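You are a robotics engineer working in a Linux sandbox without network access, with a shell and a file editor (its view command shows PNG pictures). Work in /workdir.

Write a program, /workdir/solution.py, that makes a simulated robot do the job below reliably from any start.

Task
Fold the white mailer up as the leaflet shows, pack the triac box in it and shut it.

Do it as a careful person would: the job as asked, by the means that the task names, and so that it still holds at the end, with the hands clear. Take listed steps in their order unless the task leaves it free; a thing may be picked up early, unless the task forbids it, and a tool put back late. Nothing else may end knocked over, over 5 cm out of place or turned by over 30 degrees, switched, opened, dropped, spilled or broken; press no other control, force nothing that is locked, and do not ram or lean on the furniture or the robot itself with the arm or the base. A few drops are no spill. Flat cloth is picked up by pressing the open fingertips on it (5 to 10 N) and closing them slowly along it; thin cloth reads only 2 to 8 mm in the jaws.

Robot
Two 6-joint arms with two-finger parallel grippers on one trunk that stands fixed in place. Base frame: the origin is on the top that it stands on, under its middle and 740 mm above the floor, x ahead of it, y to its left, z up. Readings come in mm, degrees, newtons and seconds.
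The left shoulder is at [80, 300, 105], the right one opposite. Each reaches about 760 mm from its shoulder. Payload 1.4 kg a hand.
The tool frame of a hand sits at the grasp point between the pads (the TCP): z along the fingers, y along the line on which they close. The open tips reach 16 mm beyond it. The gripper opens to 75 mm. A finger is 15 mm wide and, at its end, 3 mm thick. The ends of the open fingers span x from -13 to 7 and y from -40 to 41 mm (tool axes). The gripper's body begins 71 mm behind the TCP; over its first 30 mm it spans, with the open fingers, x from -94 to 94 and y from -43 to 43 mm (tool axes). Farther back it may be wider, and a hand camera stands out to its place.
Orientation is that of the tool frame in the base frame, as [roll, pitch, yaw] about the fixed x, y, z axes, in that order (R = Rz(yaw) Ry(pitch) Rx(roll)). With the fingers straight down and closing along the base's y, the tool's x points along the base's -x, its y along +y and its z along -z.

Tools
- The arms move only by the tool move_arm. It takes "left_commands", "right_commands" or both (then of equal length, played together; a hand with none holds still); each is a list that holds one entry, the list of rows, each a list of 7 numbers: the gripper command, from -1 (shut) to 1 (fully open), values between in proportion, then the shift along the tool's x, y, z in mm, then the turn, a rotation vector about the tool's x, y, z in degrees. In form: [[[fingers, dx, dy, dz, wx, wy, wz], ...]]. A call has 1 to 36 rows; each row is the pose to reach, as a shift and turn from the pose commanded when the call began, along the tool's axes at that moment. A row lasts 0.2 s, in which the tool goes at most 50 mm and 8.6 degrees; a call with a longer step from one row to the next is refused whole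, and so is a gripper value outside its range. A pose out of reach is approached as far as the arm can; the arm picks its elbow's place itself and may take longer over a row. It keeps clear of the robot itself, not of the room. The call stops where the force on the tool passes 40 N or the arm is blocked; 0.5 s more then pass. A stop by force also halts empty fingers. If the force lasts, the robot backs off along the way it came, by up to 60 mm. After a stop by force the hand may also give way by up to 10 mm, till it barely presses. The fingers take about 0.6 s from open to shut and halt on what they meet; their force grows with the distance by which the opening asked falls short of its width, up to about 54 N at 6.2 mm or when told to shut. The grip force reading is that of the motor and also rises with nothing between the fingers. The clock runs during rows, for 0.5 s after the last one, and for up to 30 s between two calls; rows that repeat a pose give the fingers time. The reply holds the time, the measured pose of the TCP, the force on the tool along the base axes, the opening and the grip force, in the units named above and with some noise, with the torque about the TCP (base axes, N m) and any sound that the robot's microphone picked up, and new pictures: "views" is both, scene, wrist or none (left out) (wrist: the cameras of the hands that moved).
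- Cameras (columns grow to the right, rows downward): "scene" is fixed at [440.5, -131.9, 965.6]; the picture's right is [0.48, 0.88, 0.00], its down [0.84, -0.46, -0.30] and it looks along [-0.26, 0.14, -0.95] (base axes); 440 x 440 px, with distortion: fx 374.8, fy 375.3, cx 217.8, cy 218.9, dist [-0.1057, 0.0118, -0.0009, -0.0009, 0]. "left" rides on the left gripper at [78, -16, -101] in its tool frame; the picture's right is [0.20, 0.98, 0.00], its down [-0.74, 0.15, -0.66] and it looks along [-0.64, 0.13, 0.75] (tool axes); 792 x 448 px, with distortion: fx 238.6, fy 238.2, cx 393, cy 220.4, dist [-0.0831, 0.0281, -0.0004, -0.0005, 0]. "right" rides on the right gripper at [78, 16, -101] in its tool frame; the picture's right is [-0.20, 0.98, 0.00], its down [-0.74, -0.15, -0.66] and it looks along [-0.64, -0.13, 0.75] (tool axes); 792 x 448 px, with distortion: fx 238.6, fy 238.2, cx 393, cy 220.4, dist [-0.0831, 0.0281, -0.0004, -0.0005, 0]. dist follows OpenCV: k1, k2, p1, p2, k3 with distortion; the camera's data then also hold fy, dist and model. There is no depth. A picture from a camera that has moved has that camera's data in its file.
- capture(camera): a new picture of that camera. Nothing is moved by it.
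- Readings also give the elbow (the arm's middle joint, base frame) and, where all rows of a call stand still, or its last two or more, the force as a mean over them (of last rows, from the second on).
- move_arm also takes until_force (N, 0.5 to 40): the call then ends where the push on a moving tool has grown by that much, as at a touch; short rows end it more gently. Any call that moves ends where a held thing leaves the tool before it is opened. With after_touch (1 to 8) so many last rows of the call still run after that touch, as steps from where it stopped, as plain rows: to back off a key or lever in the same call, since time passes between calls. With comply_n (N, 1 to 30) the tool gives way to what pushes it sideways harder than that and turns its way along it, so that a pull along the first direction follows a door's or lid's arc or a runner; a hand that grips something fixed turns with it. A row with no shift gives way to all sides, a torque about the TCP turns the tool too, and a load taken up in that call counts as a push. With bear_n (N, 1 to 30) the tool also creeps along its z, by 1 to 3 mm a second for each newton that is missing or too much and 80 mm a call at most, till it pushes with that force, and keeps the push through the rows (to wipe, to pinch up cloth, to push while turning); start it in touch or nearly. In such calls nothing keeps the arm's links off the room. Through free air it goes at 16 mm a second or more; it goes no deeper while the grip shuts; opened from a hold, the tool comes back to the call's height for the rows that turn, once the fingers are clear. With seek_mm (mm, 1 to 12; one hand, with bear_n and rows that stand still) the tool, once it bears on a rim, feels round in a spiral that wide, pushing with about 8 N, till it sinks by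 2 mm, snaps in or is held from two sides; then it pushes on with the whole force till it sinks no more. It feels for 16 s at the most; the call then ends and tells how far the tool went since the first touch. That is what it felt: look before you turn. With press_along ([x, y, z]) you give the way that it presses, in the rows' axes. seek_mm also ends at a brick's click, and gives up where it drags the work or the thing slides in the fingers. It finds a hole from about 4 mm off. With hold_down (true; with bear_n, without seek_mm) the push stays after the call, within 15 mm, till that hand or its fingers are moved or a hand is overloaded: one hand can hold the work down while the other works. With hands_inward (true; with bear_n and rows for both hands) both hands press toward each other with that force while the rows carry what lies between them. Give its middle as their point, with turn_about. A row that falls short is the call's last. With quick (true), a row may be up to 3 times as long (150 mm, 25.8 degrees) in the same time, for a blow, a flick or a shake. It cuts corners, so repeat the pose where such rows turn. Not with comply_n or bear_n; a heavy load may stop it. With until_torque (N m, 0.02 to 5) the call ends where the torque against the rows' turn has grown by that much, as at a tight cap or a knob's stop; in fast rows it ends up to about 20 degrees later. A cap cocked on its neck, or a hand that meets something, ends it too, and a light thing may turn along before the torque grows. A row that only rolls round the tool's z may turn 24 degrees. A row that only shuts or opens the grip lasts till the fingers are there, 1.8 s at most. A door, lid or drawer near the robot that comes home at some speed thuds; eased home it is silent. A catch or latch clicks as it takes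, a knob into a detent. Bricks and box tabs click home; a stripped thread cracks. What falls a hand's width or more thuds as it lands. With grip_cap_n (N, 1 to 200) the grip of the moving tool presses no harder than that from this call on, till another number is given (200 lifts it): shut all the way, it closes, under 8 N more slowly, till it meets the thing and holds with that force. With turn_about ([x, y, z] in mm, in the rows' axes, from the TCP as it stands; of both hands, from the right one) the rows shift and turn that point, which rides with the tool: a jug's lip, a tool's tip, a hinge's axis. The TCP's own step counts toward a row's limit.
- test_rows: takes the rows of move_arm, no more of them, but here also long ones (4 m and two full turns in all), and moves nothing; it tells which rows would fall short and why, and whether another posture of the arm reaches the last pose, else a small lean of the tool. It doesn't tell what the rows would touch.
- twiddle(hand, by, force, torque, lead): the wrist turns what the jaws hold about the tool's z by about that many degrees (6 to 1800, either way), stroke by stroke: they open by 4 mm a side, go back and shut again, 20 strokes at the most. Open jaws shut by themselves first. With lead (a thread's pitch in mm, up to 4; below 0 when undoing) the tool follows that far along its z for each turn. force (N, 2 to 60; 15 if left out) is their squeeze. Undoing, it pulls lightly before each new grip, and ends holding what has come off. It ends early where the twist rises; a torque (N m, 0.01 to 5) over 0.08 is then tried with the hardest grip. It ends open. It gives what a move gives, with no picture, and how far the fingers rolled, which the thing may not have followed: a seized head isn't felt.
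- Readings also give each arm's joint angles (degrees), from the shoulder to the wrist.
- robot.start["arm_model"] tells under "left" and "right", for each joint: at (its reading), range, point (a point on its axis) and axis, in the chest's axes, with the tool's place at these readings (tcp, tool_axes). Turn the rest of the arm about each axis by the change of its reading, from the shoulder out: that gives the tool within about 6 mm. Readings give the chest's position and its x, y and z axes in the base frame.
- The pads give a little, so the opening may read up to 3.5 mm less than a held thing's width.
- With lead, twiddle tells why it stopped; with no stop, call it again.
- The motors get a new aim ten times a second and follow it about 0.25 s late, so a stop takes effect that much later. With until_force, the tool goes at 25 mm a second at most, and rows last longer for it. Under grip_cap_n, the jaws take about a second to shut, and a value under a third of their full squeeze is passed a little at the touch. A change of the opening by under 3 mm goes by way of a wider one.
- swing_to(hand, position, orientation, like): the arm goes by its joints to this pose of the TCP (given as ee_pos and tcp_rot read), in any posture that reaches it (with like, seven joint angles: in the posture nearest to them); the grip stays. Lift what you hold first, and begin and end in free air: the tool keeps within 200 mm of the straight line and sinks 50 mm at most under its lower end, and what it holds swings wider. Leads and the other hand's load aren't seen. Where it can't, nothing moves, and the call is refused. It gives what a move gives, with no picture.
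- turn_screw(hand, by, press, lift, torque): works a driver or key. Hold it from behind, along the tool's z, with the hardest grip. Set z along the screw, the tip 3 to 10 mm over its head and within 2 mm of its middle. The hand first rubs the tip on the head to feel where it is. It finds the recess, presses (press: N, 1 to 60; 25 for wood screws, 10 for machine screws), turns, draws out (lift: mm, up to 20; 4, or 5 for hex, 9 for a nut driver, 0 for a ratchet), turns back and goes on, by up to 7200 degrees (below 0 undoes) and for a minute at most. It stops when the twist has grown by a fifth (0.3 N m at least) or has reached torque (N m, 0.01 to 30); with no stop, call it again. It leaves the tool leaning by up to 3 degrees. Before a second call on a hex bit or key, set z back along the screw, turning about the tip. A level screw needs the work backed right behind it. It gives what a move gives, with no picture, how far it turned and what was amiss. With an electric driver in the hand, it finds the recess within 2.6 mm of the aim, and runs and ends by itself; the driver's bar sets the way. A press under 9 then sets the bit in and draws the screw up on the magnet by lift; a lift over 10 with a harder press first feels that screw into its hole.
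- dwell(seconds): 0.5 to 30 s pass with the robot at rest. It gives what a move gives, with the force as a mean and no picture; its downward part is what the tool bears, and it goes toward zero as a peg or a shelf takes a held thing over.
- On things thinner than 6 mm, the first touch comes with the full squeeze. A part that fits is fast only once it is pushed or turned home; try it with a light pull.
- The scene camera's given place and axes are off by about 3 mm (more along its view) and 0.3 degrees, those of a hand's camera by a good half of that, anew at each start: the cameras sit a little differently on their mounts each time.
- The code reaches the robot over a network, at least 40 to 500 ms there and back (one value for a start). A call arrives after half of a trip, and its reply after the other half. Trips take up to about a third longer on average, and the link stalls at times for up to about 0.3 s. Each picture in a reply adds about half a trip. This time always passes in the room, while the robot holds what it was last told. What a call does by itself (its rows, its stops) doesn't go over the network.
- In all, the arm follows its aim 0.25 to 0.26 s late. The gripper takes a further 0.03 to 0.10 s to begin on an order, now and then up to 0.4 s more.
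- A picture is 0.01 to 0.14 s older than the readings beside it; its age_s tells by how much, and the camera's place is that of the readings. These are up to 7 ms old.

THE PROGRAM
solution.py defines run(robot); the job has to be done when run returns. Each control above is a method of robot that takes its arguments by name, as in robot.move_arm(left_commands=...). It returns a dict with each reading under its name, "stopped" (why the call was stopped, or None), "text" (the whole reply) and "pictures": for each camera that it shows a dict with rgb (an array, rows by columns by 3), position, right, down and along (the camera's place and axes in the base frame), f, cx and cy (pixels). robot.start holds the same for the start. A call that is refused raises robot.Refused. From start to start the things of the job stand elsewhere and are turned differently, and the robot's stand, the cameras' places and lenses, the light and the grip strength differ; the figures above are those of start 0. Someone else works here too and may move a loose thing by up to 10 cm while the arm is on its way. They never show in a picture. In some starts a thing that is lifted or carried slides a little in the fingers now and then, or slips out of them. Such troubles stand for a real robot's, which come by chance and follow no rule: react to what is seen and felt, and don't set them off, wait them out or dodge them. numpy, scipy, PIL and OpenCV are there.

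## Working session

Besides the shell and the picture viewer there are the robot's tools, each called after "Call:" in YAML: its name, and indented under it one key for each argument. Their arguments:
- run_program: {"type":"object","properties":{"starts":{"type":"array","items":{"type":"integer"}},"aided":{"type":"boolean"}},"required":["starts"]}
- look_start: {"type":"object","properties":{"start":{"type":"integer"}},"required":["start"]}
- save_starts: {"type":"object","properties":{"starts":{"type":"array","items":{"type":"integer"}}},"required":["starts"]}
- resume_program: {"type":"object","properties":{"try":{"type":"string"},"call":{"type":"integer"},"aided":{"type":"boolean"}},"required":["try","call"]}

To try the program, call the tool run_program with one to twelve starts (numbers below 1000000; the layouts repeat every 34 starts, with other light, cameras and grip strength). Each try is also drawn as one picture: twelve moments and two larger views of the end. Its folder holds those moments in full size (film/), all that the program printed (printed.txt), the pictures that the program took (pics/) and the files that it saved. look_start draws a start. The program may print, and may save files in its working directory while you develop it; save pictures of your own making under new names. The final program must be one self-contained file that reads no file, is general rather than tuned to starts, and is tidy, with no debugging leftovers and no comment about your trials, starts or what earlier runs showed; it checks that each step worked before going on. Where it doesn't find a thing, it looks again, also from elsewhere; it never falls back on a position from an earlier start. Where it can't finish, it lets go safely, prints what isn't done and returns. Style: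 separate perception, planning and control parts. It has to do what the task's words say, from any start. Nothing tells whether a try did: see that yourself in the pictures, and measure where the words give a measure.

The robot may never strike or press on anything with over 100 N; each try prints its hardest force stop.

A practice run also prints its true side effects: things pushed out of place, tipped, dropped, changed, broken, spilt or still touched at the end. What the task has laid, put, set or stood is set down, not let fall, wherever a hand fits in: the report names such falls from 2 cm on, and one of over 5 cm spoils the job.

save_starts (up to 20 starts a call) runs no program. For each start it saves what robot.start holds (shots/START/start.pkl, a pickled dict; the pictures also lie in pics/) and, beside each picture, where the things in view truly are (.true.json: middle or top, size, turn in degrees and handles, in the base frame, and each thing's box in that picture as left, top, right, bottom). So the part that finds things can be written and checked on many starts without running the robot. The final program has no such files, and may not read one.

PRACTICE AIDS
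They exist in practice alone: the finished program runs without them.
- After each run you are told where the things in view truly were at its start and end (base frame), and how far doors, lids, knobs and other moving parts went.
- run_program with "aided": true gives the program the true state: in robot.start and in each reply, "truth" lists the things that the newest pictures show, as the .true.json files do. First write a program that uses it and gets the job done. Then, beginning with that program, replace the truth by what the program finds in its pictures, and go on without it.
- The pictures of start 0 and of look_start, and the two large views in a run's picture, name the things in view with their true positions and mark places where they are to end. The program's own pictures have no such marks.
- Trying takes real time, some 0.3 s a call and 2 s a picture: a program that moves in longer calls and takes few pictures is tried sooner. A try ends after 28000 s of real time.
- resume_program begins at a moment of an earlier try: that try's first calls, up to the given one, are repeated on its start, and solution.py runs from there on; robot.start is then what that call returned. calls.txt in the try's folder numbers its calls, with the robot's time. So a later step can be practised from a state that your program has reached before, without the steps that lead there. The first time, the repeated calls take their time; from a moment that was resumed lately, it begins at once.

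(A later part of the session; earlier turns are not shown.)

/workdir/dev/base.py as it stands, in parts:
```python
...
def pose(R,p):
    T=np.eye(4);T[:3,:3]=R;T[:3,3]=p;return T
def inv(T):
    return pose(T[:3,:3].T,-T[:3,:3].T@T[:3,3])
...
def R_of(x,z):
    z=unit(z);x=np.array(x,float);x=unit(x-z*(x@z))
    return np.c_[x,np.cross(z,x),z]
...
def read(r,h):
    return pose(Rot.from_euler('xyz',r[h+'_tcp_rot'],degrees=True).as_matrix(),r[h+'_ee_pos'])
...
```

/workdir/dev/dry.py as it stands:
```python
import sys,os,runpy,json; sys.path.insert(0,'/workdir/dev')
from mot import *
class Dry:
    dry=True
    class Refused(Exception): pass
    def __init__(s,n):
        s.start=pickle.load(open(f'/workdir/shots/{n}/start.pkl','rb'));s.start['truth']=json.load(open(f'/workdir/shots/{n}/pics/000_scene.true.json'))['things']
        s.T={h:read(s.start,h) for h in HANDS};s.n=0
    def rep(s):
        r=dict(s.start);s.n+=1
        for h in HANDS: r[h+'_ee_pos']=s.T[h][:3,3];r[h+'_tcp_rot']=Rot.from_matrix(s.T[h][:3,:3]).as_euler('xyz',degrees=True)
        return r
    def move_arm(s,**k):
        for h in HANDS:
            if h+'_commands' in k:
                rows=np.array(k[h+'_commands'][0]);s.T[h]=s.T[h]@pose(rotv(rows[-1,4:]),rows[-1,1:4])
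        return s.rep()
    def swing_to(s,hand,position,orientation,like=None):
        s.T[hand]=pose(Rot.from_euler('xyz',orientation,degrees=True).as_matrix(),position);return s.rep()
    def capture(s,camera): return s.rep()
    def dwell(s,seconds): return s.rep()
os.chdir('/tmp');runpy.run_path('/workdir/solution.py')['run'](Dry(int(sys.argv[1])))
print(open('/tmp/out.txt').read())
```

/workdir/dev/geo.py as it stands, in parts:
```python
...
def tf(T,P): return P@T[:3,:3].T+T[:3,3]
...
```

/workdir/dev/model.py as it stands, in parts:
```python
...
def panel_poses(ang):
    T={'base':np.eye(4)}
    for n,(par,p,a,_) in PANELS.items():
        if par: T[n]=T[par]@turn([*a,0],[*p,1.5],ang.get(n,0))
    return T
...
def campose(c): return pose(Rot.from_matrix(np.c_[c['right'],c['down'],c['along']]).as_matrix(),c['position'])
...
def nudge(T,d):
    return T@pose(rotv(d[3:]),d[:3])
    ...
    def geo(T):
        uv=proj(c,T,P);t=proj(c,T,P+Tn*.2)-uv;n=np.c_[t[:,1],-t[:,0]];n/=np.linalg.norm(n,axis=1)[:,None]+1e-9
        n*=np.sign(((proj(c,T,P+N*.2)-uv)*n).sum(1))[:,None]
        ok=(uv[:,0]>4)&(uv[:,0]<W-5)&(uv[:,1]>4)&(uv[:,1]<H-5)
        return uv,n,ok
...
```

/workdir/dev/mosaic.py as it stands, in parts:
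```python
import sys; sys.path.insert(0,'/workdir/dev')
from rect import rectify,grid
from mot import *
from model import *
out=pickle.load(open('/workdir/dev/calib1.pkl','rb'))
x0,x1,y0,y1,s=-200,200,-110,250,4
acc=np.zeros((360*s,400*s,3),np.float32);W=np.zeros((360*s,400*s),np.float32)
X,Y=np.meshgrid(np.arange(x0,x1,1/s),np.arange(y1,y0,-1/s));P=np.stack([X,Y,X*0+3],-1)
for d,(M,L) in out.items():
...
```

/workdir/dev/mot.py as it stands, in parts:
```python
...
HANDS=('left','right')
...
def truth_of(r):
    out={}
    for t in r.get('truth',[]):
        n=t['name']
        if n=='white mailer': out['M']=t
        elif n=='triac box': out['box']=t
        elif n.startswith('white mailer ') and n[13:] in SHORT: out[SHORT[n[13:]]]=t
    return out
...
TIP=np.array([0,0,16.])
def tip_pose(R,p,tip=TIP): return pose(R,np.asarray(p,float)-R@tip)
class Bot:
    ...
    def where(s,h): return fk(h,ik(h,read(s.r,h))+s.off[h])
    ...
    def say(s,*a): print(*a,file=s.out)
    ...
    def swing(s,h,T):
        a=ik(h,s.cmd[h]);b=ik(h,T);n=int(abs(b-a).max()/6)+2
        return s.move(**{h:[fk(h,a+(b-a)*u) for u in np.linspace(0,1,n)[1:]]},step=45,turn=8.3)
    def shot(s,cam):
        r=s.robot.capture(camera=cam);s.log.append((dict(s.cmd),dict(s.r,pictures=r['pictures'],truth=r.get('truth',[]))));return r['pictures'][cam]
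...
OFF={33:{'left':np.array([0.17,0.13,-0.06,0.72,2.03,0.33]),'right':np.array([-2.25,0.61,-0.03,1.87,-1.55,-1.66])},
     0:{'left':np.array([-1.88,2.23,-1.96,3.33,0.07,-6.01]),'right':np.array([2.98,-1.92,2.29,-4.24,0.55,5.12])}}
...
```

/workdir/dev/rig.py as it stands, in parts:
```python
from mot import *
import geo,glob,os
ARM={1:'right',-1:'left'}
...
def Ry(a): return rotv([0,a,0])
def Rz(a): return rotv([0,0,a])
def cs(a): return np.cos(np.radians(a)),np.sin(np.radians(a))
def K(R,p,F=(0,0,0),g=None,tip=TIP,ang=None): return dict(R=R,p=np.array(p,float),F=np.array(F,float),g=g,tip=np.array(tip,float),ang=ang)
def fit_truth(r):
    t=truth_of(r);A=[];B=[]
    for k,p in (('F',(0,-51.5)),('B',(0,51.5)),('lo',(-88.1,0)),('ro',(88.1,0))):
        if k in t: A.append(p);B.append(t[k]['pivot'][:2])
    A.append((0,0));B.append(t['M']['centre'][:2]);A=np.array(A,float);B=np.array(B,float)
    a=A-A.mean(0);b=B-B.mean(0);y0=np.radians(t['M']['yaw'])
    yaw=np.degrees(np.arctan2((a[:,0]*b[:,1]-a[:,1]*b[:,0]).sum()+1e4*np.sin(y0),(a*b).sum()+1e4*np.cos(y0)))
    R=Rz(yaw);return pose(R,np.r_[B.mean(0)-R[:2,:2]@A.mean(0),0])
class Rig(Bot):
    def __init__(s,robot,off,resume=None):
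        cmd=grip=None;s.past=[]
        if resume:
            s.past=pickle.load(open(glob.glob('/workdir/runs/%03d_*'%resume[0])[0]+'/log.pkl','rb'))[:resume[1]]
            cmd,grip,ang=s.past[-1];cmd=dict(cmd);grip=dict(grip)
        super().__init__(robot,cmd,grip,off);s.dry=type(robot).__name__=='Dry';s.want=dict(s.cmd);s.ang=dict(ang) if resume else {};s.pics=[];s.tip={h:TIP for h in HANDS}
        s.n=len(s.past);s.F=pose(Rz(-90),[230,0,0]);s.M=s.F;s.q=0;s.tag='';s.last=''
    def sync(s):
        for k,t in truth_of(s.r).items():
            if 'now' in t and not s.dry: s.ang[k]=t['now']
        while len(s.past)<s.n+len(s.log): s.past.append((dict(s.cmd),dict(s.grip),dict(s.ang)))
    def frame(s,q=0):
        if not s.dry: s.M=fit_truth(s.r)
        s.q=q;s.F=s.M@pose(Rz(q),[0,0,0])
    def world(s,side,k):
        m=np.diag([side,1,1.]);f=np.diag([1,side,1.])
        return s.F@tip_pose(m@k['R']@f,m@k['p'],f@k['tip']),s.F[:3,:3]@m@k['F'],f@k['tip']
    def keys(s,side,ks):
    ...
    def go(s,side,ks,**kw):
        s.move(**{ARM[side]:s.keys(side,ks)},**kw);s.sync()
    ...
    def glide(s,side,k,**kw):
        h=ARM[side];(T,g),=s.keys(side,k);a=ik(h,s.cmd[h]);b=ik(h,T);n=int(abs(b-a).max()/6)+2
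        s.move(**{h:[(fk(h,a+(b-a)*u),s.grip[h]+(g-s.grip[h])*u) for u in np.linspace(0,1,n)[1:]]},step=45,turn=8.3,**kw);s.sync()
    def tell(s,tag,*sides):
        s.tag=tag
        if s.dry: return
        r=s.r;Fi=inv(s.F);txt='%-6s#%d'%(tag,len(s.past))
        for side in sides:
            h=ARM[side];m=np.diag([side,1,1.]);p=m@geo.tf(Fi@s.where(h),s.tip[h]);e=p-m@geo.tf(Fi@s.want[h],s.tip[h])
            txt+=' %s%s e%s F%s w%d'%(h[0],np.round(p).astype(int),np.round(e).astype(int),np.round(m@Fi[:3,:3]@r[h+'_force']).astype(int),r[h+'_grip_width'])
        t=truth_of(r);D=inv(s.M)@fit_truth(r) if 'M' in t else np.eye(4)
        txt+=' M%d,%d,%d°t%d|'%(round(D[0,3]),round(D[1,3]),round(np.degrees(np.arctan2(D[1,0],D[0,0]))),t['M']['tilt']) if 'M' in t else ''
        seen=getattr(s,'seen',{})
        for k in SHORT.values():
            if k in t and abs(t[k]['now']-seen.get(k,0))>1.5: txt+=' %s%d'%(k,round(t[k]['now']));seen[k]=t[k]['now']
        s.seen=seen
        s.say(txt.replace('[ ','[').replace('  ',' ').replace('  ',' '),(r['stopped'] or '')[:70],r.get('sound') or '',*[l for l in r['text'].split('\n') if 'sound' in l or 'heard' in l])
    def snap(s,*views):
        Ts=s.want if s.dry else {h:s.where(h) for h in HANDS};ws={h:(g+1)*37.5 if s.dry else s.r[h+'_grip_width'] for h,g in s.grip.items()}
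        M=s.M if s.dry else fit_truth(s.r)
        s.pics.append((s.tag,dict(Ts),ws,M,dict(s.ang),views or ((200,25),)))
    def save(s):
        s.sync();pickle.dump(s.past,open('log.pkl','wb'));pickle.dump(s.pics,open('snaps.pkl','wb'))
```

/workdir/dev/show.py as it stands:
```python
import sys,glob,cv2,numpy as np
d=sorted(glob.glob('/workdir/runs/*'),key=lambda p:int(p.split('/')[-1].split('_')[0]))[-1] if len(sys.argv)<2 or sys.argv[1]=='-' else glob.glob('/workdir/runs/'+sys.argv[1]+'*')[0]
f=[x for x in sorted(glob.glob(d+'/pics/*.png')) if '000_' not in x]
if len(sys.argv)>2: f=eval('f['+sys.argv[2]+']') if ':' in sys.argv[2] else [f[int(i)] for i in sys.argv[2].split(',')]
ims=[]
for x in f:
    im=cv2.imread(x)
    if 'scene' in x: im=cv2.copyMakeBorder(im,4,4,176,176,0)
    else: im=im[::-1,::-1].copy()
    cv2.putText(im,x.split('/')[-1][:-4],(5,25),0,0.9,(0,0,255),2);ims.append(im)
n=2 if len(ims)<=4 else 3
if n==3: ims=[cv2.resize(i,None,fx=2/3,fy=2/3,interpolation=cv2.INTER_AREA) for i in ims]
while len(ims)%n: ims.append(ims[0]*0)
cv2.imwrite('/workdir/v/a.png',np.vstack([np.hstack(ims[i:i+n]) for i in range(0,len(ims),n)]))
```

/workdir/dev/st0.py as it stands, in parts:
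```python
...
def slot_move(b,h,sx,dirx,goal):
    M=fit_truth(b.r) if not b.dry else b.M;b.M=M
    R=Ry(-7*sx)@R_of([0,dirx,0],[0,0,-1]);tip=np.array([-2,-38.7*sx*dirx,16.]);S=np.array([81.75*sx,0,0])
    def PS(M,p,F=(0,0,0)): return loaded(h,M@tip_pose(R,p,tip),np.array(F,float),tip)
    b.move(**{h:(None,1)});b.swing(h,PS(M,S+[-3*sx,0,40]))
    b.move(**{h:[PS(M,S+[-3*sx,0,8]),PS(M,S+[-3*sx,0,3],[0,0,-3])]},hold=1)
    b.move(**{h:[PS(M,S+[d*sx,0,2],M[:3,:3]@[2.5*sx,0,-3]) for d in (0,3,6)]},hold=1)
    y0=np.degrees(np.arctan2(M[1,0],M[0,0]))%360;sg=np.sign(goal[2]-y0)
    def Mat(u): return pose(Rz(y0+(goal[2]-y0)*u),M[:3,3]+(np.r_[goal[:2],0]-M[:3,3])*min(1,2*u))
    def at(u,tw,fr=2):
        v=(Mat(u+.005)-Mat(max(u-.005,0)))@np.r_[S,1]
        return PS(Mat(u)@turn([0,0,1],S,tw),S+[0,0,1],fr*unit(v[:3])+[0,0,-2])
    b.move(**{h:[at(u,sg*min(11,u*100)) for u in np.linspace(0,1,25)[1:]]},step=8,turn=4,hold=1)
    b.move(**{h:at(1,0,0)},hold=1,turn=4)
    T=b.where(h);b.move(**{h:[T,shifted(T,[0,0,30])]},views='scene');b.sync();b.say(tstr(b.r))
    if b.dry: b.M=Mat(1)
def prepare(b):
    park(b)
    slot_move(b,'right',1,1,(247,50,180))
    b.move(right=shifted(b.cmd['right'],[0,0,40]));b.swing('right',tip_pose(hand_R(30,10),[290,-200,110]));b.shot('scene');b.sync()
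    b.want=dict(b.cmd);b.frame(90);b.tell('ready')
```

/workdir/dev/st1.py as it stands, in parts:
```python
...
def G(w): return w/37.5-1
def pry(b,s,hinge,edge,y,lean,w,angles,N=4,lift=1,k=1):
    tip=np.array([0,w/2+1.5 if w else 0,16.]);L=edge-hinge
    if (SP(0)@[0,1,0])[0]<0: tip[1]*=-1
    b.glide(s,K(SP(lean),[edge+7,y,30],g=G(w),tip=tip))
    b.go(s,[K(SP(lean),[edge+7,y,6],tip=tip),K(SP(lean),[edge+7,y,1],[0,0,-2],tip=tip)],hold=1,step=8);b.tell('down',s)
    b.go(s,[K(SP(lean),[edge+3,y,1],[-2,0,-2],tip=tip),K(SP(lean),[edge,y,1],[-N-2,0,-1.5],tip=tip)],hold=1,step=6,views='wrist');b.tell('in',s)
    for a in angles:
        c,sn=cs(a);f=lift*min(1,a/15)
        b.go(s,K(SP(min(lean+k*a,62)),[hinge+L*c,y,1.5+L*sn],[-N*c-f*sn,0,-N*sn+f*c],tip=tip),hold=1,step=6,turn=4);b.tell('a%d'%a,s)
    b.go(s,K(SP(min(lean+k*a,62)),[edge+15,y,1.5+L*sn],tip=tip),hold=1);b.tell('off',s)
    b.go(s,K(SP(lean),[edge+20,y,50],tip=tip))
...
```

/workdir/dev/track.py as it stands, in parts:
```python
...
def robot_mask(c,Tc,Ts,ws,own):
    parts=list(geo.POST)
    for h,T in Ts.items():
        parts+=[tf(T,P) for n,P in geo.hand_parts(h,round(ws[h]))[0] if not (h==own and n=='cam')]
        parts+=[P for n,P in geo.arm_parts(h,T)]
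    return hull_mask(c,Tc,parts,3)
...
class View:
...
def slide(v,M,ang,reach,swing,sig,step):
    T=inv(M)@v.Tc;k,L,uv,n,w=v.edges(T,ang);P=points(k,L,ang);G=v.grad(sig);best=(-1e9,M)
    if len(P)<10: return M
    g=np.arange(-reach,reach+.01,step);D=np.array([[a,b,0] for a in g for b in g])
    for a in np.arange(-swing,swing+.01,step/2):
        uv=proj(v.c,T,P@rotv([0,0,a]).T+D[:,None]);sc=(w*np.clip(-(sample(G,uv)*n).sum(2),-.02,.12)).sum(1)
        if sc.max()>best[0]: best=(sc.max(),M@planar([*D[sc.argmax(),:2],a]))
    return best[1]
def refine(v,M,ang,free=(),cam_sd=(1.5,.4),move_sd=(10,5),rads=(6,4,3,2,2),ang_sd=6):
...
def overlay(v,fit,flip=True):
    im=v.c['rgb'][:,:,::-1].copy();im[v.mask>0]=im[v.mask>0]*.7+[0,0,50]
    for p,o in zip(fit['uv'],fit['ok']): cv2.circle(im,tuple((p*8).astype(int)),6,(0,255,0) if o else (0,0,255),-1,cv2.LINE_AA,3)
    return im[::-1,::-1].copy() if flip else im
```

View /workdir/v/a.png

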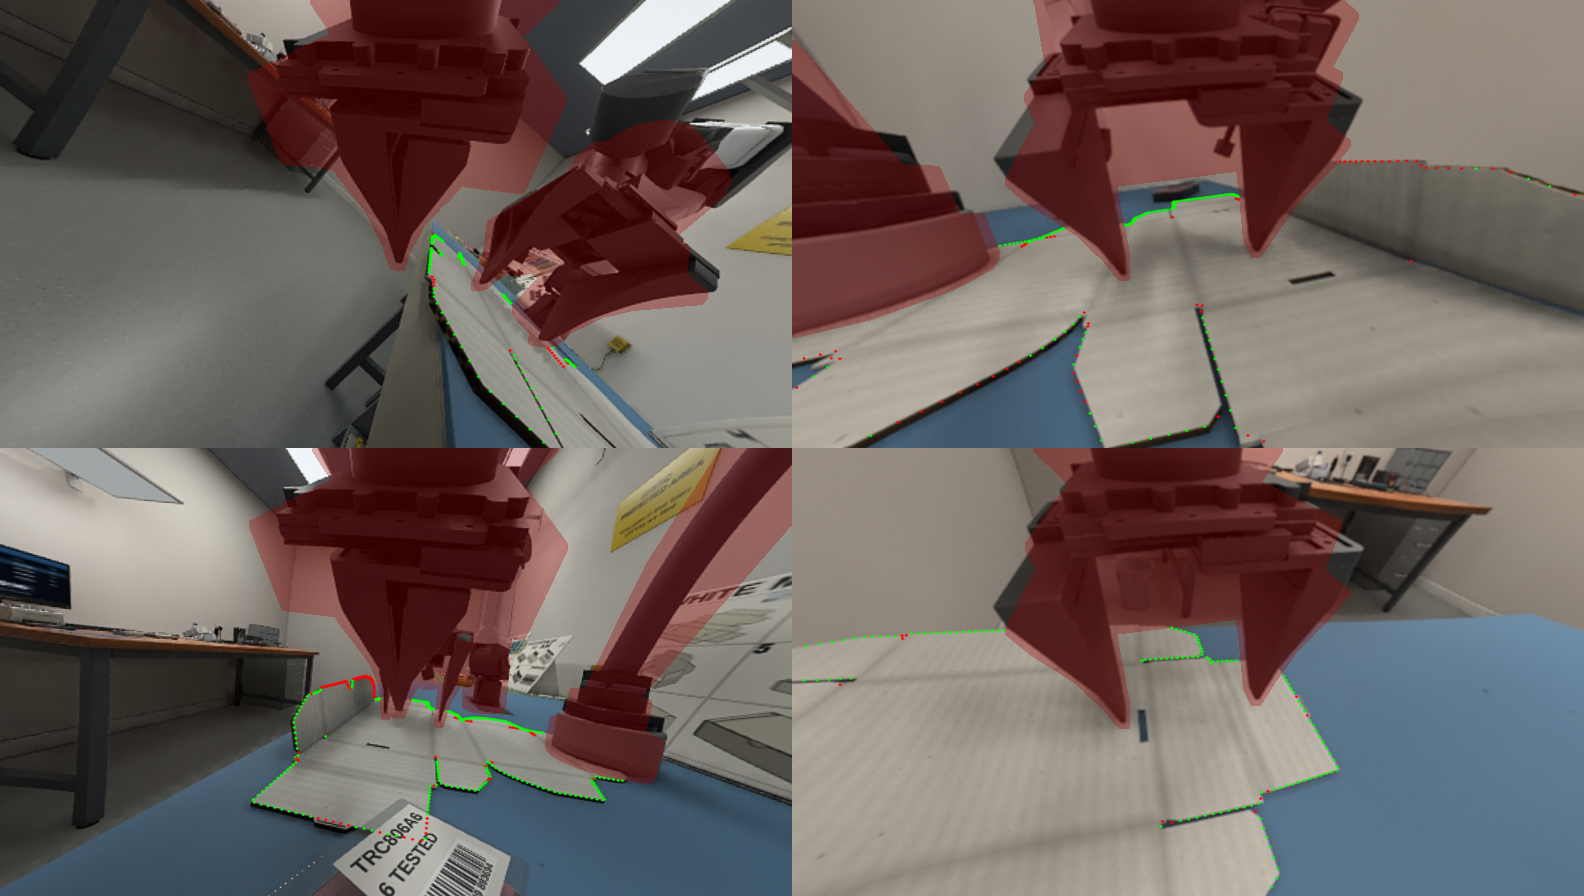

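```bash
cd /workdir; python3 - <<'E'
s=open('dev/rig.py').read()
s=s.replace("import geo,glob,os","import geo,glob,os,track")
s=s.replace("s.q=0;s.tag","s.q=0;s.E={h:np.eye(4) for h in HANDS};s.tag")
s=s.replace("return s.F@tip_pose(","return s.E[ARM[side]]@s.F@tip_pose(")
s=s.replace("p=m@geo.tf(Fi@s.where(h),s.tip[h]);e=p-m@geo.tf(Fi@s.want[h],s.tip[h])","Fh=Fi@inv(s.E[h]);p=m@geo.tf(Fh@s.where(h),s.tip[h]);e=p-m@geo.tf(Fh@s.want[h],s.tip[h])")
s=s.replace("Ts=s.want if s.dry else {h:s.where(h) for h in HANDS}","Ts=s.want if s.dry else {h:inv(s.E[h])@s.where(h) for h in HANDS}")
s=s.replace("    def snap(","""    def look(s,side,keep=False):
        h=ARM[side]
        if s.dry: return
        c=s.shot(h);r=s.r;s.sync();tr=s.log[-1][1]
        if 'M' in truth_of(tr): r['truth']=tr['truth']+[t for t in r.get('truth',[]) if t['name'] not in [u['name'] for u in tr['truth']]];s.sync()
        Ts={k:s.where(k) for k in HANDS};Tc=track.nudge(Ts[h]@inv(read(r,h))@track.campose(c),MOUNT[h])
        v=track.View(c,Tc,track.robot_mask(c,Tc,Ts,{k:r[k+'_grip_width'] for k in HANDS},h));M=fit_truth(r)
        f=track.refine(v,track.slide(v,M,s.ang,10,2,2,2),s.ang,cam_sd=(2.5,.7))
        if not keep: s.M=M;s.F=M@pose(Rz(s.q),[0,0,0])
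        if f['good']>40: s.E[h]=Tc@inv(f['T'])@inv(M)
        p=geo.tf(Ts[h],TIP);s.say('look',h,f['good'],f['n'],geo.tf(s.E[h],p)-p)
        cv2.imwrite('fit%03d.png'%len(s.past),track.overlay(v,f))
    def snap(""")
s=s.replace("class Rig(Bot):","MOUNT={'left':np.array([.9,-1.3,1.1,.07,.14,.05]),'right':np.array([.5,-1.5,1.,0,0,0])}\nclass Rig(Bot):")
s=s.replace("cmd,grip,ang=s.past[-1];","cmd,grip,ang=s.past[-1][:3];")
open('dev/rig.py','w').write(s)
s=open('dev/st0.py').read()
s=s.replace("b.swing(h,PS(M,S+[-3*sx,0,40]))","b.swing(h,PS(M,S+[-3*sx,0,30]));b.look(1 if h=='right' else -1);M=b.E[h]@b.M")
s=s.replace("tip=np.array([-2,","tip=np.array([-.5,")
s=s.replace("for d in (0,3,6)]},hold=1)","for d in (0,3,6)]},hold=1,views='wrist');b.say('slot',geo.tf(inv(M)@b.where(h),tip))")
s=s.replace("def Mat(u): return pose(Rz(y0+(goal[2]-y0)*u),M[:3,3]+(np.r_[goal[:2],0]-M[:3,3])*min(1,2*u))","def Mat(u): return b.E[h]@pose(Rz(y0+(goal[2]-y0)*u),b.M[:3,3]+(np.r_[goal[:2],0]-b.M[:3,3])*min(1,2*u))")
s=s.replace("b.frame(90);","b.frame(90);b.E={h:np.eye(4) for h in HANDS};")
open('dev/st0.py','w').write(s)
s=open('dev/st1.py').read()
s=s.replace("g=G(w),tip=tip))\n","g=G(w),tip=tip));b.look(s)\n")
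open('dev/st1.py','w').write(s)
s=open('dev/show.py').read()
s=s.replace("import sys,glob,cv2,numpy as np","import sys,glob,os,cv2,numpy as np\nif os.path.exists('/workdir/v/a.png'): os.remove('/workdir/v/a.png')")
s=s.replace("if len(sys.argv)>2:","if len(sys.argv)>3: f=sorted(glob.glob(d+'/'+sys.argv[3]+'*.png'))\nif len(sys.argv)>2:").replace("else: im=im[::-1","elif len(sys.argv)<4: im=im[::-1")
open('dev/show.py','w').write(s)
E
python3 dev/dry.py 33 2>&1| cut -c1-150 | tail -3
```

```text
   down [242   0   1] l.tip[base+0] r.tip[T-1]
   in [241   0   8] l.tip[base+0]
```

Call:
run_program:
  starts: [33]
  aided: true

```text
start 33: the program ran to its end; ended at 111 s after 58 calls; force stops 0; side effects: mailer is still touched; picture: runs/017_start33/film.png
truly, at the start (base frame, mm): white mailer middle [252.0, -7.0, 2.0], turned 89.0 degrees; triac box middle [228.0, 252.0, 14.0], turned -118.0 degrees; white mailer inside top [248.0, -7.0, 3.0], turned 89.0 degrees; white mailer right inner wall middle [256.0, 159.0, 2.0], turned to 0.0 degrees (shut 90.0, open 0.0); white mailer left inner wall middle [248.0, -174.0, 2.0], turned to 0.0 degrees (shut 90.0, open 0.0); white mailer left front ear middle [324.0, -116.0, 2.0], turned to -0.0 degrees (shut 90.0, open 0.0); white mailer right front ear middle [329.0, 98.0, 2.0], turned to -0.0 degrees (shut 90.0, open 0.0); white mailer left wall top middle [249.0, -147.0, 2.0], turned to -0.0 degrees (shut 90.0, open 0.0); white mailer right wall top middle [256.0, 132.0, 2.0], turned to 0.0 degrees (shut 90.0, open 0.0); white mailer left outer wall middle [249.0, -120.0, 2.0], turned to -0.0 degrees (shut 90.0, open 0.0); white mailer right outer wall middle [255.0, 105.0, 2.0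], turned to -0.0 degrees (shut 90.0, open 0.0); white mailer left back ear middle [175.0, -112.0, 2.0], turned to 0.0 degrees (shut 90.0, open 0.0); white mailer right back ear middle [181.0, 102.0, 2.0], turned to 0.0 degrees (shut 90.0, open 0.0); white mailer front wall middle [327.0, -9.0, 2.0], turned to 0.0 degrees (shut 90.0, open 0.0); white mailer right lid wing middle [104.0, 91.0, 2.0], turned to 0.0 degrees (shut 90.0, open 0.0); white mailer left lid wing middle [99.0, -98.0, 2.0], turned to 0.0 degrees (shut 90.0, open 0.0)
truly, at the end (base frame, mm): white mailer middle [247.0, 54.0, 2.0], turned -178.0 degrees; triac box middle [230.0, 360.0, 14.0], turned 180.0 degrees; white mailer inside top [247.0, 50.0, 3.0], turned -178.0 degrees; white mailer front wall middle [244.0, 129.0, 2.0], turned to 0.1 degrees (shut 90.0, open 0.0); white mailer tuck flap middle [255.0, -166.0, 2.0], turned to 0.6 degrees (shut 90.0, open 0.0); white mailer back wall middle [250.0, -22.0, 2.0], turned to 0.1 degrees (shut 90.0, open 0.0); white mailer left outer wall middle [360.0, 58.0, 2.0], turned to 0.0 degrees (shut 90.0, open 0.0); white mailer right outer wall middle [135.0, 50.0, 2.0], turned to 0.0 degrees (shut 90.0, open 0.0); white mailer lid middle [253.0, -95.0, 2.0], turned to -0.1 degrees (shut 90.0, open 0.0); white mailer left front ear middle [351.0, 132.0, 2.0], turned to 0.0 degrees (shut 90.0, open 0.0); white mailer right front ear middle [138.0, 124.0, 2.0], turned to 0.0 degrees (shut 90.0, open 0.0); white mailer left back ear middle [357.0, -16.0, 2.0], turned to 0.0 degrees (shut 90.0, open 0.0); white mailer right back ear middle [143.0, -24.0, 2.0], turned to 0.0 degrees (shut 90.0, open 0.0); white mailer left wall top middle [387.0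, 59.0, 2.0], turned to -0.0 degrees (shut 90.0, open 0.0); white mailer right wall top middle [108.0, 49.0, 2.0], turned to -0.0 degrees (shut 90.0, open 0.0); white mailer right lid wing middle [159.0, -100.0, 2.0], turned to 0.0 degrees (shut 90.0, open 0.0)
truly, parts that move: white mailer right inner wall turns from 90 (shut) to 0 (open) degrees: 0 at the start, 0 to 0 on the way, -0 at the end; white mailer left inner wall turns from 90 (shut) to 0 (open) degrees: 0 at the start, 0 to 0 on the way, -0 at the end; white mailer left front ear turns from 90 (shut) to 0 (open) degrees: -0 at the start, -0 to -0 on the way, 0 at the end; white mailer right front ear turns from 90 (shut) to 0 (open) degrees: -0 at the start, -0 to -0 on the way, 0 at the end; white mailer left wall top turns from 90 (shut) to 0 (open) degrees: -0 at the start, -0 to -0 on the way, -0 at the end; white mailer right wall top turns from 90 (shut) to 0 (open) degrees: 0 at the start, 0 to 0 on the way, -0 at the end; white mailer left outer wall turns from 90 (shut) to 0 (open) degrees: -0 at the start, -0.1 to -0 on the way, 0 at the end; white mailer right outer wall turns from 90 (shut) to 0 (open) degrees: -0 at the start, -0 to 0.1 on the way, 0 at the end
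```

```bash
cd /workdir; ./o
```

```text
00:29:54
look right 172 198 [ 2.9 -0.6 -0.4]
slot [85.6  1.6  1.5]
M [247, 54, 2] y-178.0 t0 |
ready #17 M0,0,0°t0|  
hold #20 l[2 -1 1] e[7 -1 -3] F[0 0 22] w0 M0,0,0°t0|  
look right 142 212 [-3.8 -4.  -1.7]
down #23 r[250 0 1] e[2 0 0] F[1 -1 4] w0 M0,0,0°t0|  
in #24 r[241 0 2] e[-1 0 1] F[7 0 1] w0 M0,0,0°t0|  
a2 #25 r[230 0 11] e[-11 0 3] F[1 -2 -2] w0 M0,0,0°t0|  
a5 #26 r[229 0 22] e[-12 0 4] F[0 -1 0] w0 M0,0,0°t0|  
a10 #27 r[228 -1 39] e[-11 -1 4] F[0 0 0] w0 M0,0,0°t0|  
off #28 r[257 0 36] e[0 0 1] F[0 0 0] w0 M0,0,0°t0|  
look right 129 216 [-5.9 -3.3 -1.7]
down #32 r[251 1 1] e[2 1 0] F[0 -1 3] w11 M0,0,0°t0|  
in #33 r[241 0 2] e[-1 0 1] F[5 0 1] w12 M0,0,0°t0|  
a2 #34 r[241 0 5] e[0 0 -3] F[3 -1 0] w12 M0,0,0°t0|  
a5 #35 r[240 0 17] e[0 0 -1] F[5 0 0] w12 M0,0,0°t0| B2 L2  
a10 #36 r[238 0 33] e[0 0 -1] F[2 0 -1] w12 M0,0,0°t0| B5 L5  
off #37 r[257 0 34] e[1 0 0] F[0 1 -1] w12 M0,0,0°t0| B0 L0  
look right 119 222 [-6.1 -3.8 -1.3]
down #41 r[250 2 0] e[2 2 -1] F[1 -1 5] w11 M0,0,0°t0|  
in #42 r[239 -1 2] e[-2 -1 1] F[8 0 1] w12 M0,0,0°t0|  
a2 #43 r[240 -1 8] e[-2 -1 0] F[5 -1 0] w12 M0,0,0°t0|  
a5 #44 r[235 0 22] e[-6 0 4] F[1 1 -1] w12 M0,0,0°t0|  
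a10 #45 r[228 -2 42] e[-10 -2 8] F[0 0 0] w12 M0,0,0°t0|  
off #46 r[256 0 37] e[0 0 2] F[-1 -1 0] w12 M0,0,0°t0|  
look right 135 210 [-4.5 -2.7 -2. ]
down #50 r[250 1 1] e[2 1 0] F[1 0 3] w25 M0,0,0°t0|  
in #51 r[241 1 2] e[0 1 1] F[6 0 2] w25 M0,0,0°t0|  
a2 #52 r[242 1 6] e[0 1 -2] F[3 0 -1] w25 M0,0,0°t0|  
a5 #53 r[241 1 16] e[0 1 -2] F[3 3 0] w25 M0,0,0°t0| B3 L2  
a10 #54 r[232 0 37] e[-7 0 2] F[1 0 -1] w25 M0,0,0°t0| B0 L0  
a18 #55 r[222 -2 66] e[-10 -2 6] F[1 2 0] w25 M0,0,0°t0|  
a25 #56 r[216 -1 86] e[-8 -1 4] F[0 0 0] w25 M0,0,0°t0|  
off #57 r[255 -1 83] e[-2 -1 2] F[-1 0 0] w25 M0,0,0°t0|  
```

```bash
cd /workdir; cat > dev/st1.py <<'E'
from rig import *
from model import panel_poses
def hold(b,s,R,x,y,f=20,g=None):
    b.go(s,[K(R,[x,y,30],g=g),K(R,[x,y,8])],step=14);b.go(s,K(R,[x,y,4],[0,0,-f]),hold=1,step=12);b.held=(s,R,x,y)
def unhold(b,up=30):
    s,R,x,y=b.held;b.go(s,[K(R,[x,y,6]),K(R,[x,y,up])])
def SP(t): return Ry(t)@R_of([0,-1,0],[0,0,-1])     # jaws along X, camera to the front, body leaning out by t
def G(w): return w/37.5-1
def pry(b,s,hinge,edge,y,lean,w,angles,N=4,lift=1,k=1,down=3,look=True,end=('T',[0,241.5,0])):
    tip=np.array([0,w/2,16.]);L=edge-hinge
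    if (SP(0)@[0,1,0])[0]<0: tip[1]*=-1
    b.glide(s,K(SP(lean),[edge+5,y,25],g=G(w),tip=tip),hold=1)
    if look: b.look(s)
    b.go(s,[K(SP(lean),[edge+5,y,6],tip=tip),K(SP(lean),[edge+5,y,1],[0,0,-down],tip=tip),K(SP(lean),[edge+2,y,1],[-down,0,-down],tip=tip),K(SP(lean),[edge,y,1],[-N-down,0,-down],tip=tip)],hold=1,step=6)
    txt='lean%d w%d N%d k%.1f:'%(lean,w,N,k);h=ARM[s]
    def rel():
        p=geo.tf(inv(b.E[h]@b.F)@b.where(h),b.tip[h]);e=geo.tf(panel_poses(b.ang)[end[0]],np.array(end[1]))
        return ' %.0f/%.1f(%.0f)'%(e[2],p[2]-e[2],s*(b.F[:3,0]@b.r[h+'_force']))
    txt+=rel()
    for a in angles:
        c,sn=cs(a);f=lift*min(1,a/15)
        b.go(s,K(SP(min(lean+k*a,62)),[hinge+L*c,y,1+L*sn],[-N*c-f*sn,0,-N*sn+f*c],tip=tip),step=6,turn=4);txt+=rel()
        if not b.dry and a>5 and geo.tf(panel_poses(b.ang)[end[0]],np.array(end[1]))[2]<L*sn*.4: break
    b.go(s,K(SP(min(lean+k*a,62)),[edge+15,y,1.5+L*sn],tip=tip));b.say(txt,'->',rel())
def test(b):
    A=(1,3,6,10,14)
    for i,(lean,N,k) in enumerate(((10,4,1),(10,8,1),(10,4,2.5),(20,4,1),(20,8,1),(30,4,1),(30,8,1),(30,4,0),(45,4,0),(45,8,1))):
        pry(b,1,51.5,241.5,0,lean,35 if lean<25 else 20,A,N,k=k,look=i in (0,5))
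E
cat > solution.py <<'E'
import sys; sys.path.insert(0,'/workdir/dev')
from st1 import *
def run(robot):
    b=Rig(robot,OFF[33],(17,20))
    if b.dry: b.M=pose(Rz(180),[247,50,0])
    try:
        b.frame(90);test(b)
    finally: b.save()
E
python3 dev/dry.py 33 2>&1| cut -c1-150 | tail -3; sed -n 19,21p runs/017*/calls.txt
```

```text
    [241   0  11] l.fing-table -18 l.fing[base-1 F-1]
lean45 w20 N8 k1.0: 0/14.7(-1) 0/19.5(-1) 0/25.6(-1) 0/34.5(-1) 0/45.9(-1) 0/56.6(-1) ->  0/49.3(-1)

19 46.1 s move_arm
20 48.4 s move_arm
21 50.4 s move_arm
```

Call:
resume_program:
  try: "017_start33"
  call: 20
  aided: true

```text
start 33: the program ran to its end; ended at 176 s after 79 calls; force stops 0; side effects: mailer is still touched; picture: runs/018_start33/film.png
truly, at the start (base frame, mm): white mailer middle [252.0, -7.0, 2.0], turned 89.0 degrees; triac box middle [228.0, 252.0, 14.0], turned -118.0 degrees; white mailer inside top [248.0, -7.0, 3.0], turned 89.0 degrees; white mailer right inner wall middle [256.0, 159.0, 2.0], turned to 0.0 degrees (shut 90.0, open 0.0); white mailer left inner wall middle [248.0, -174.0, 2.0], turned to 0.0 degrees (shut 90.0, open 0.0); white mailer left front ear middle [324.0, -116.0, 2.0], turned to -0.0 degrees (shut 90.0, open 0.0); white mailer right front ear middle [329.0, 98.0, 2.0], turned to -0.0 degrees (shut 90.0, open 0.0); white mailer left wall top middle [249.0, -147.0, 2.0], turned to -0.0 degrees (shut 90.0, open 0.0); white mailer right wall top middle [256.0, 132.0, 2.0], turned to 0.0 degrees (shut 90.0, open 0.0); white mailer left outer wall middle [249.0, -120.0, 2.0], turned to -0.0 degrees (shut 90.0, open 0.0); white mailer right outer wall middle [255.0, 105.0, 2.0], turned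 to -0.0 degrees (shut 90.0, open 0.0); white mailer left back ear middle [175.0, -112.0, 2.0], turned to 0.0 degrees (shut 90.0, open 0.0); white mailer right back ear middle [181.0, 102.0, 2.0], turned to 0.0 degrees (shut 90.0, open 0.0); white mailer front wall middle [327.0, -9.0, 2.0], turned to 0.0 degrees (shut 90.0, open 0.0); white mailer right lid wing middle [104.0, 91.0, 2.0], turned to 0.0 degrees (shut 90.0, open 0.0); white mailer left lid wing middle [99.0, -98.0, 2.0], turned to 0.0 degrees (shut 90.0, open 0.0)
truly, at the end (base frame, mm): white mailer middle [248.0, 55.0, 2.0], turned -178.0 degrees; triac box middle [231.0, 360.0, 14.0], turned -180.0 degrees; white mailer inside top [248.0, 51.0, 3.0], turned -178.0 degrees; white mailer front wall middle [245.0, 130.0, 2.0], turned to 0.1 degrees (shut 90.0, open 0.0); white mailer tuck flap middle [255.0, -165.0, 2.0], turned to 1.1 degrees (shut 90.0, open 0.0); white mailer back wall middle [250.0, -21.0, 2.0], turned to 0.2 degrees (shut 90.0, open 0.0); white mailer right outer wall middle [135.0, 51.0, 2.0], turned to 0.1 degrees (shut 90.0, open 0.0); white mailer left outer wall middle [360.0, 59.0, 2.0], turned to 0.1 degrees (shut 90.0, open 0.0); white mailer right front ear middle [138.0, 125.0, 2.0], turned to 0.0 degrees (shut 90.0, open 0.0); white mailer lid middle [253.0, -94.0, 2.0], turned to -0.3 degrees (shut 90.0, open 0.0); white mailer left front ear middle [352.0, 133.0, 2.0], turned to 0.0 degrees (shut 90.0, open 0.0); white mailer right back ear middle [143.0, -23.0, 2.0], turned to 0.0 degrees (shut 90.0, open 0.0); white mailer left back ear middle [357.0, -15.0, 2.0], turned to 0.0 degrees (shut 90.0, open 0.0); white mailer right wall top middle [108.0, 50.0,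 2.0], turned to -0.0 degrees (shut 90.0, open 0.0); white mailer left wall top middle [387.0, 60.0, 2.0], turned to -0.0 degrees (shut 90.0, open 0.0); white mailer left lid wing middle [347.0, -92.0, 2.0], turned to 0.0 degrees (shut 90.0, open 0.0)
truly, parts that move: white mailer right inner wall turns from 90 (shut) to 0 (open) degrees: 0 at the start, 0 to 0 on the way, -0 at the end; white mailer left inner wall turns from 90 (shut) to 0 (open) degrees: 0 at the start, 0 to 0 on the way, -0 at the end; white mailer left front ear turns from 90 (shut) to 0 (open) degrees: -0 at the start, -0 to -0 on the way, 0 at the end; white mailer right front ear turns from 90 (shut) to 0 (open) degrees: -0 at the start, -0 to 0.1 on the way, 0 at the end; white mailer left wall top turns from 90 (shut) to 0 (open) degrees: -0 at the start, -0 to -0 on the way, -0 at the end; white mailer right wall top turns from 90 (shut) to 0 (open) degrees: 0 at the start, 0 to 0 on the way, -0 at the end; white mailer left outer wall turns from 90 (shut) to 0 (open) degrees: -0 at the start, -0.1 to 0.1 on the way, 0.1 at the end; white mailer right outer wall turns from 90 (shut) to 0 (open) degrees: -0 at the start, -0 to 0.1 on the way, 0.1 at the end
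```

```bash
cd /workdir; ./o
```

```text
00:36:01
look right 121 194 [-3.2 -3.7 -2. ]
lean10 w35 N4 k1.0: 0/1.9(8) 1/2.0(2) 6/2.5(2) 17/2.3(3) 0/37.1(-1) ->  0/35.3(0)
lean10 w35 N8 k1.0: 0/1.7(10) 0/2.5(6) 7/2.4(6) 18/2.1(7) 31/2.4(7) 3/50.2(1) ->  3/45.6(-1)
lean10 w35 N4 k2.5: 2/-0.1(7) 4/0.0(2) 12/-0.1(2) 21/-0.6(3) 35/-1.3(2) 50/-2.2(1) ->  1/46.3(-0)
lean20 w35 N4 k1.0: 1/1.6(7) 1/1.3(1) 7/2.0(3) 18/1.8(3) 31/2.1(2) 1/51.1(-2) ->  1/47.4(-0)
lean20 w35 N8 k1.0: 0/2.1(10) 1/2.6(7) 8/2.8(6) 18/2.5(6) 30/2.3(6) 46/2.3(5) ->  1/46.8(-1)
look right 125 208 [-5.2 -2.8 -1.7]
lean30 w20 N4 k1.0: 0/1.8(6) 1/2.3(3) 3/7.9(0) 3/22.2(-1) ->  3/18.2(-1)
lean30 w20 N8 k1.0: 3/-0.7(9) 4/-0.4(6) 10/-0.5(6) 36/-11.0(2) 53/-12.4(1) 62/-9.6(-1) ->  3/44.3(0)
lean30 w20 N4 k0.0: 3/-0.5(6) 4/-0.1(3) 10/-0.3(4) 20/0.2(3) 33/-0.3(2) 46/-0.6(5) ->  1/46.6(-0)
lean45 w20 N4 k0.0: 0/2.4(6) 0/2.8(4) 7/2.4(4) 16/2.6(2) 30/2.8(2) 43/2.9(4) ->  1/47.3(-1)
lean45 w20 N8 k1.0: 1/2.5(10) 2/2.6(4) 8/2.5(6) 18/2.7(8) 31/2.3(6) 45/2.4(7) ->  1/47.0(-2)
```

```bash
cd /workdir; python3 - <<'E'
s=open('dev/st1.py').read()
s=s[:s.index('def pry')]+'''def lower_tip(w): return np.array([0,-w/2 if (SP(0)@[0,1,0])[0]<0 else w/2,16.])
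def pry(b,s,hinge,edge,y,top,N,lift,down=3,w=20,lean=30,n=6):
    tip=lower_tip(w);L=edge-hinge
    b.glide(s,K(SP(lean),[edge+5,y,25],g=G(w),tip=tip),hold=1);b.look(s)
    b.go(s,[K(SP(lean),[edge+5,y,6],tip=tip),K(SP(lean),[edge+5,y,1],[0,0,-down],tip=tip),K(SP(lean),[edge+2,y,1],[-down,0,-down],tip=tip),K(SP(lean),[edge,y,1],[-N-down,0,-down],tip=tip)],hold=1,step=6)
    b.tell('in',s);ks=[]
    for a in np.linspace(0,top,n+1)[1:]:
        c,sn=cs(a);f=lift*min(1,a/20)
        ks.append(K(SP(lean+a*.8),[hinge+L*c,y,1+L*sn],[-N*c-f*sn,0,-N*sn+f*c],tip=tip))
    b.go(s,ks,step=8,turn=4,hold=1);b.tell('lift',s)
    c,sn=cs(top*.4)
    b.go(s,[K(SP(lean+top*.5),[hinge+L*c,y,1+L*sn],[-2*c,0,-2*sn],tip=tip),K(SP(lean+top*.5),[edge+10,y,1+L*sn],tip=tip)],hold=1);b.tell('off',s)
def arc(hinge,y,a,r,f,lean,name):
    c,sn=cs(a);return K(SP(lean),[hinge+r*c+3.5*sn,y,1.5+r*sn-3.5*c],[-f*sn,0,f*c],g=-1,ang={name:a})
def back_wall(b,s=1):
    b.tag='bw';R=SP(55)
    b.glide(-s,K(R,[30,0,50],g=-1),hold=1);b.look(-s);hold(b,-s,R,30,0);b.tell('hold',-s)
    pry(b,s,51.5,241.5,0,28,5,.8)
    R=SP(58)
    b.go(s,[K(R,[250,0,8],g=-1),K(R,[250,0,1.5]),K(R,[235,0,1.5],[-1,0,0])],hold=1,step=10);b.tell('under',s)
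    for p,F,a in (([228,0,15],[0,0,.5],8),([210,0,40],[-1,0,1],20),([180,0,55],[-1.5,0,1],35),([150,0,55],[-2,0,1],50),([120,0,52],[-2.5,0,1],58),([90,0,48],[-3,0,1],65)):
        b.go(s,K(R,p,F,ang=dict(B=a)),step=12);b.tell('p%d'%p[0],s)
    b.snap((180,10))
    for a in (70,90,110,125,138):
        b.go(s,arc(51.5,0,a,44,5.5,58-max(0,a-90)*.3,'B'),step=10,hold=1);b.tell('a%d'%a,s)
    b.snap((180,10))
    b.go(s,[arc(51.5,0,a,44,0,58,'B') for a in (120,100,80,70)]+[K(R,[140,0,50],ang=dict(B=75))],hold=1);b.tell('free',s)
    unhold(b);b.go(-s,K(SP(40),[110,0,60]))
def front_wall(b,s=-1,y=25):
    b.tag='fw';R=SP(0)
    b.go(-s,K(SP(58),[190,0,70]));b.glide(-s,K(SP(10),[170,-30,230]));b.go(-s,[K(SP(10),[0,-30,230])]);b.go(-s,K(R,[5,-30,60]),hold=1);b.look(-s);hold(b,-s,R,5,-30);b.tell('hold',-s)
    pry(b,s,51.5,100,y,30,9,4,n=5)
    R=SP(55)
    b.go(s,[K(R,[108,y,8],g=-1),K(R,[108,y,1.5]),K(R,[95,y,1.5],[-1,0,0])],hold=1,step=10);b.tell('under',s)
    for a,r in ((15,43),(30,41),(50,39),(70,39),(90,39),(110,39),(125,39),(138,39)):
        b.go(s,arc(51.5,y,a,r,min(6,a/6),55,'F'),step=10,hold=1);b.tell('a%d'%a,s)
    b.snap((180,10))
    b.go(s,[arc(51.5,y,a,39,0,55,'F') for a in (120,100,80,70)]+[K(R,[110,y,50],ang=dict(F=75))],hold=1);b.tell('free',s)
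    unhold(b,80);b.shot('scene')
'''
open('dev/st1.py','w').write(s)
s=open('solution.py').read()
s=s.replace("(17,20)","(17,17)").replace("test(b)","back_wall(b);front_wall(b)")
open('solution.py','w').write(s)
s=open('dev/dry.py').read()
s=s.replace("print(open('/tmp/out.txt').read())","""import re
last=None
for l in open('/tmp/out.txt'):
    if not re.search('fing|body|cam|HANDS|lim|LIMIT|post',l): continue
    l=re.sub(r' [lr]\\.tip\\[[^]]*\\]','',l.strip());k=re.sub(r'[-+.\\d ]','',l.split(']',1)[-1])
    if k!=last: print(l[:170])
    last=k""")
open('dev/dry.py','w').write(s)
E
python3 dev/dry.py 33 2>&1
```

```text
bw [30  0  4] l.body-table 7
off [250   0   2] l.body-table 7 r.fing-table 7 r.body-table 2
under [228   0  15] l.body-table 7 r.fing[T+4]
p210 [180   0  55] l.body-table 7
fw [170 -30 230] r.lim[36. -1. 77. 97. 82. 37.]
LIMIT right [35.2 -1.4 83.4 89.9 78.5 35.1]
fw [  0 -30 230] r.lim[ 58.  35.  29. 108.  85.  58.]
LIMIT right [38.7 -1.2 77.5 95.3 83.5 38.5]
off [108  25   2] l.body-table 4
a90 [41 25 39] HANDS 22
```

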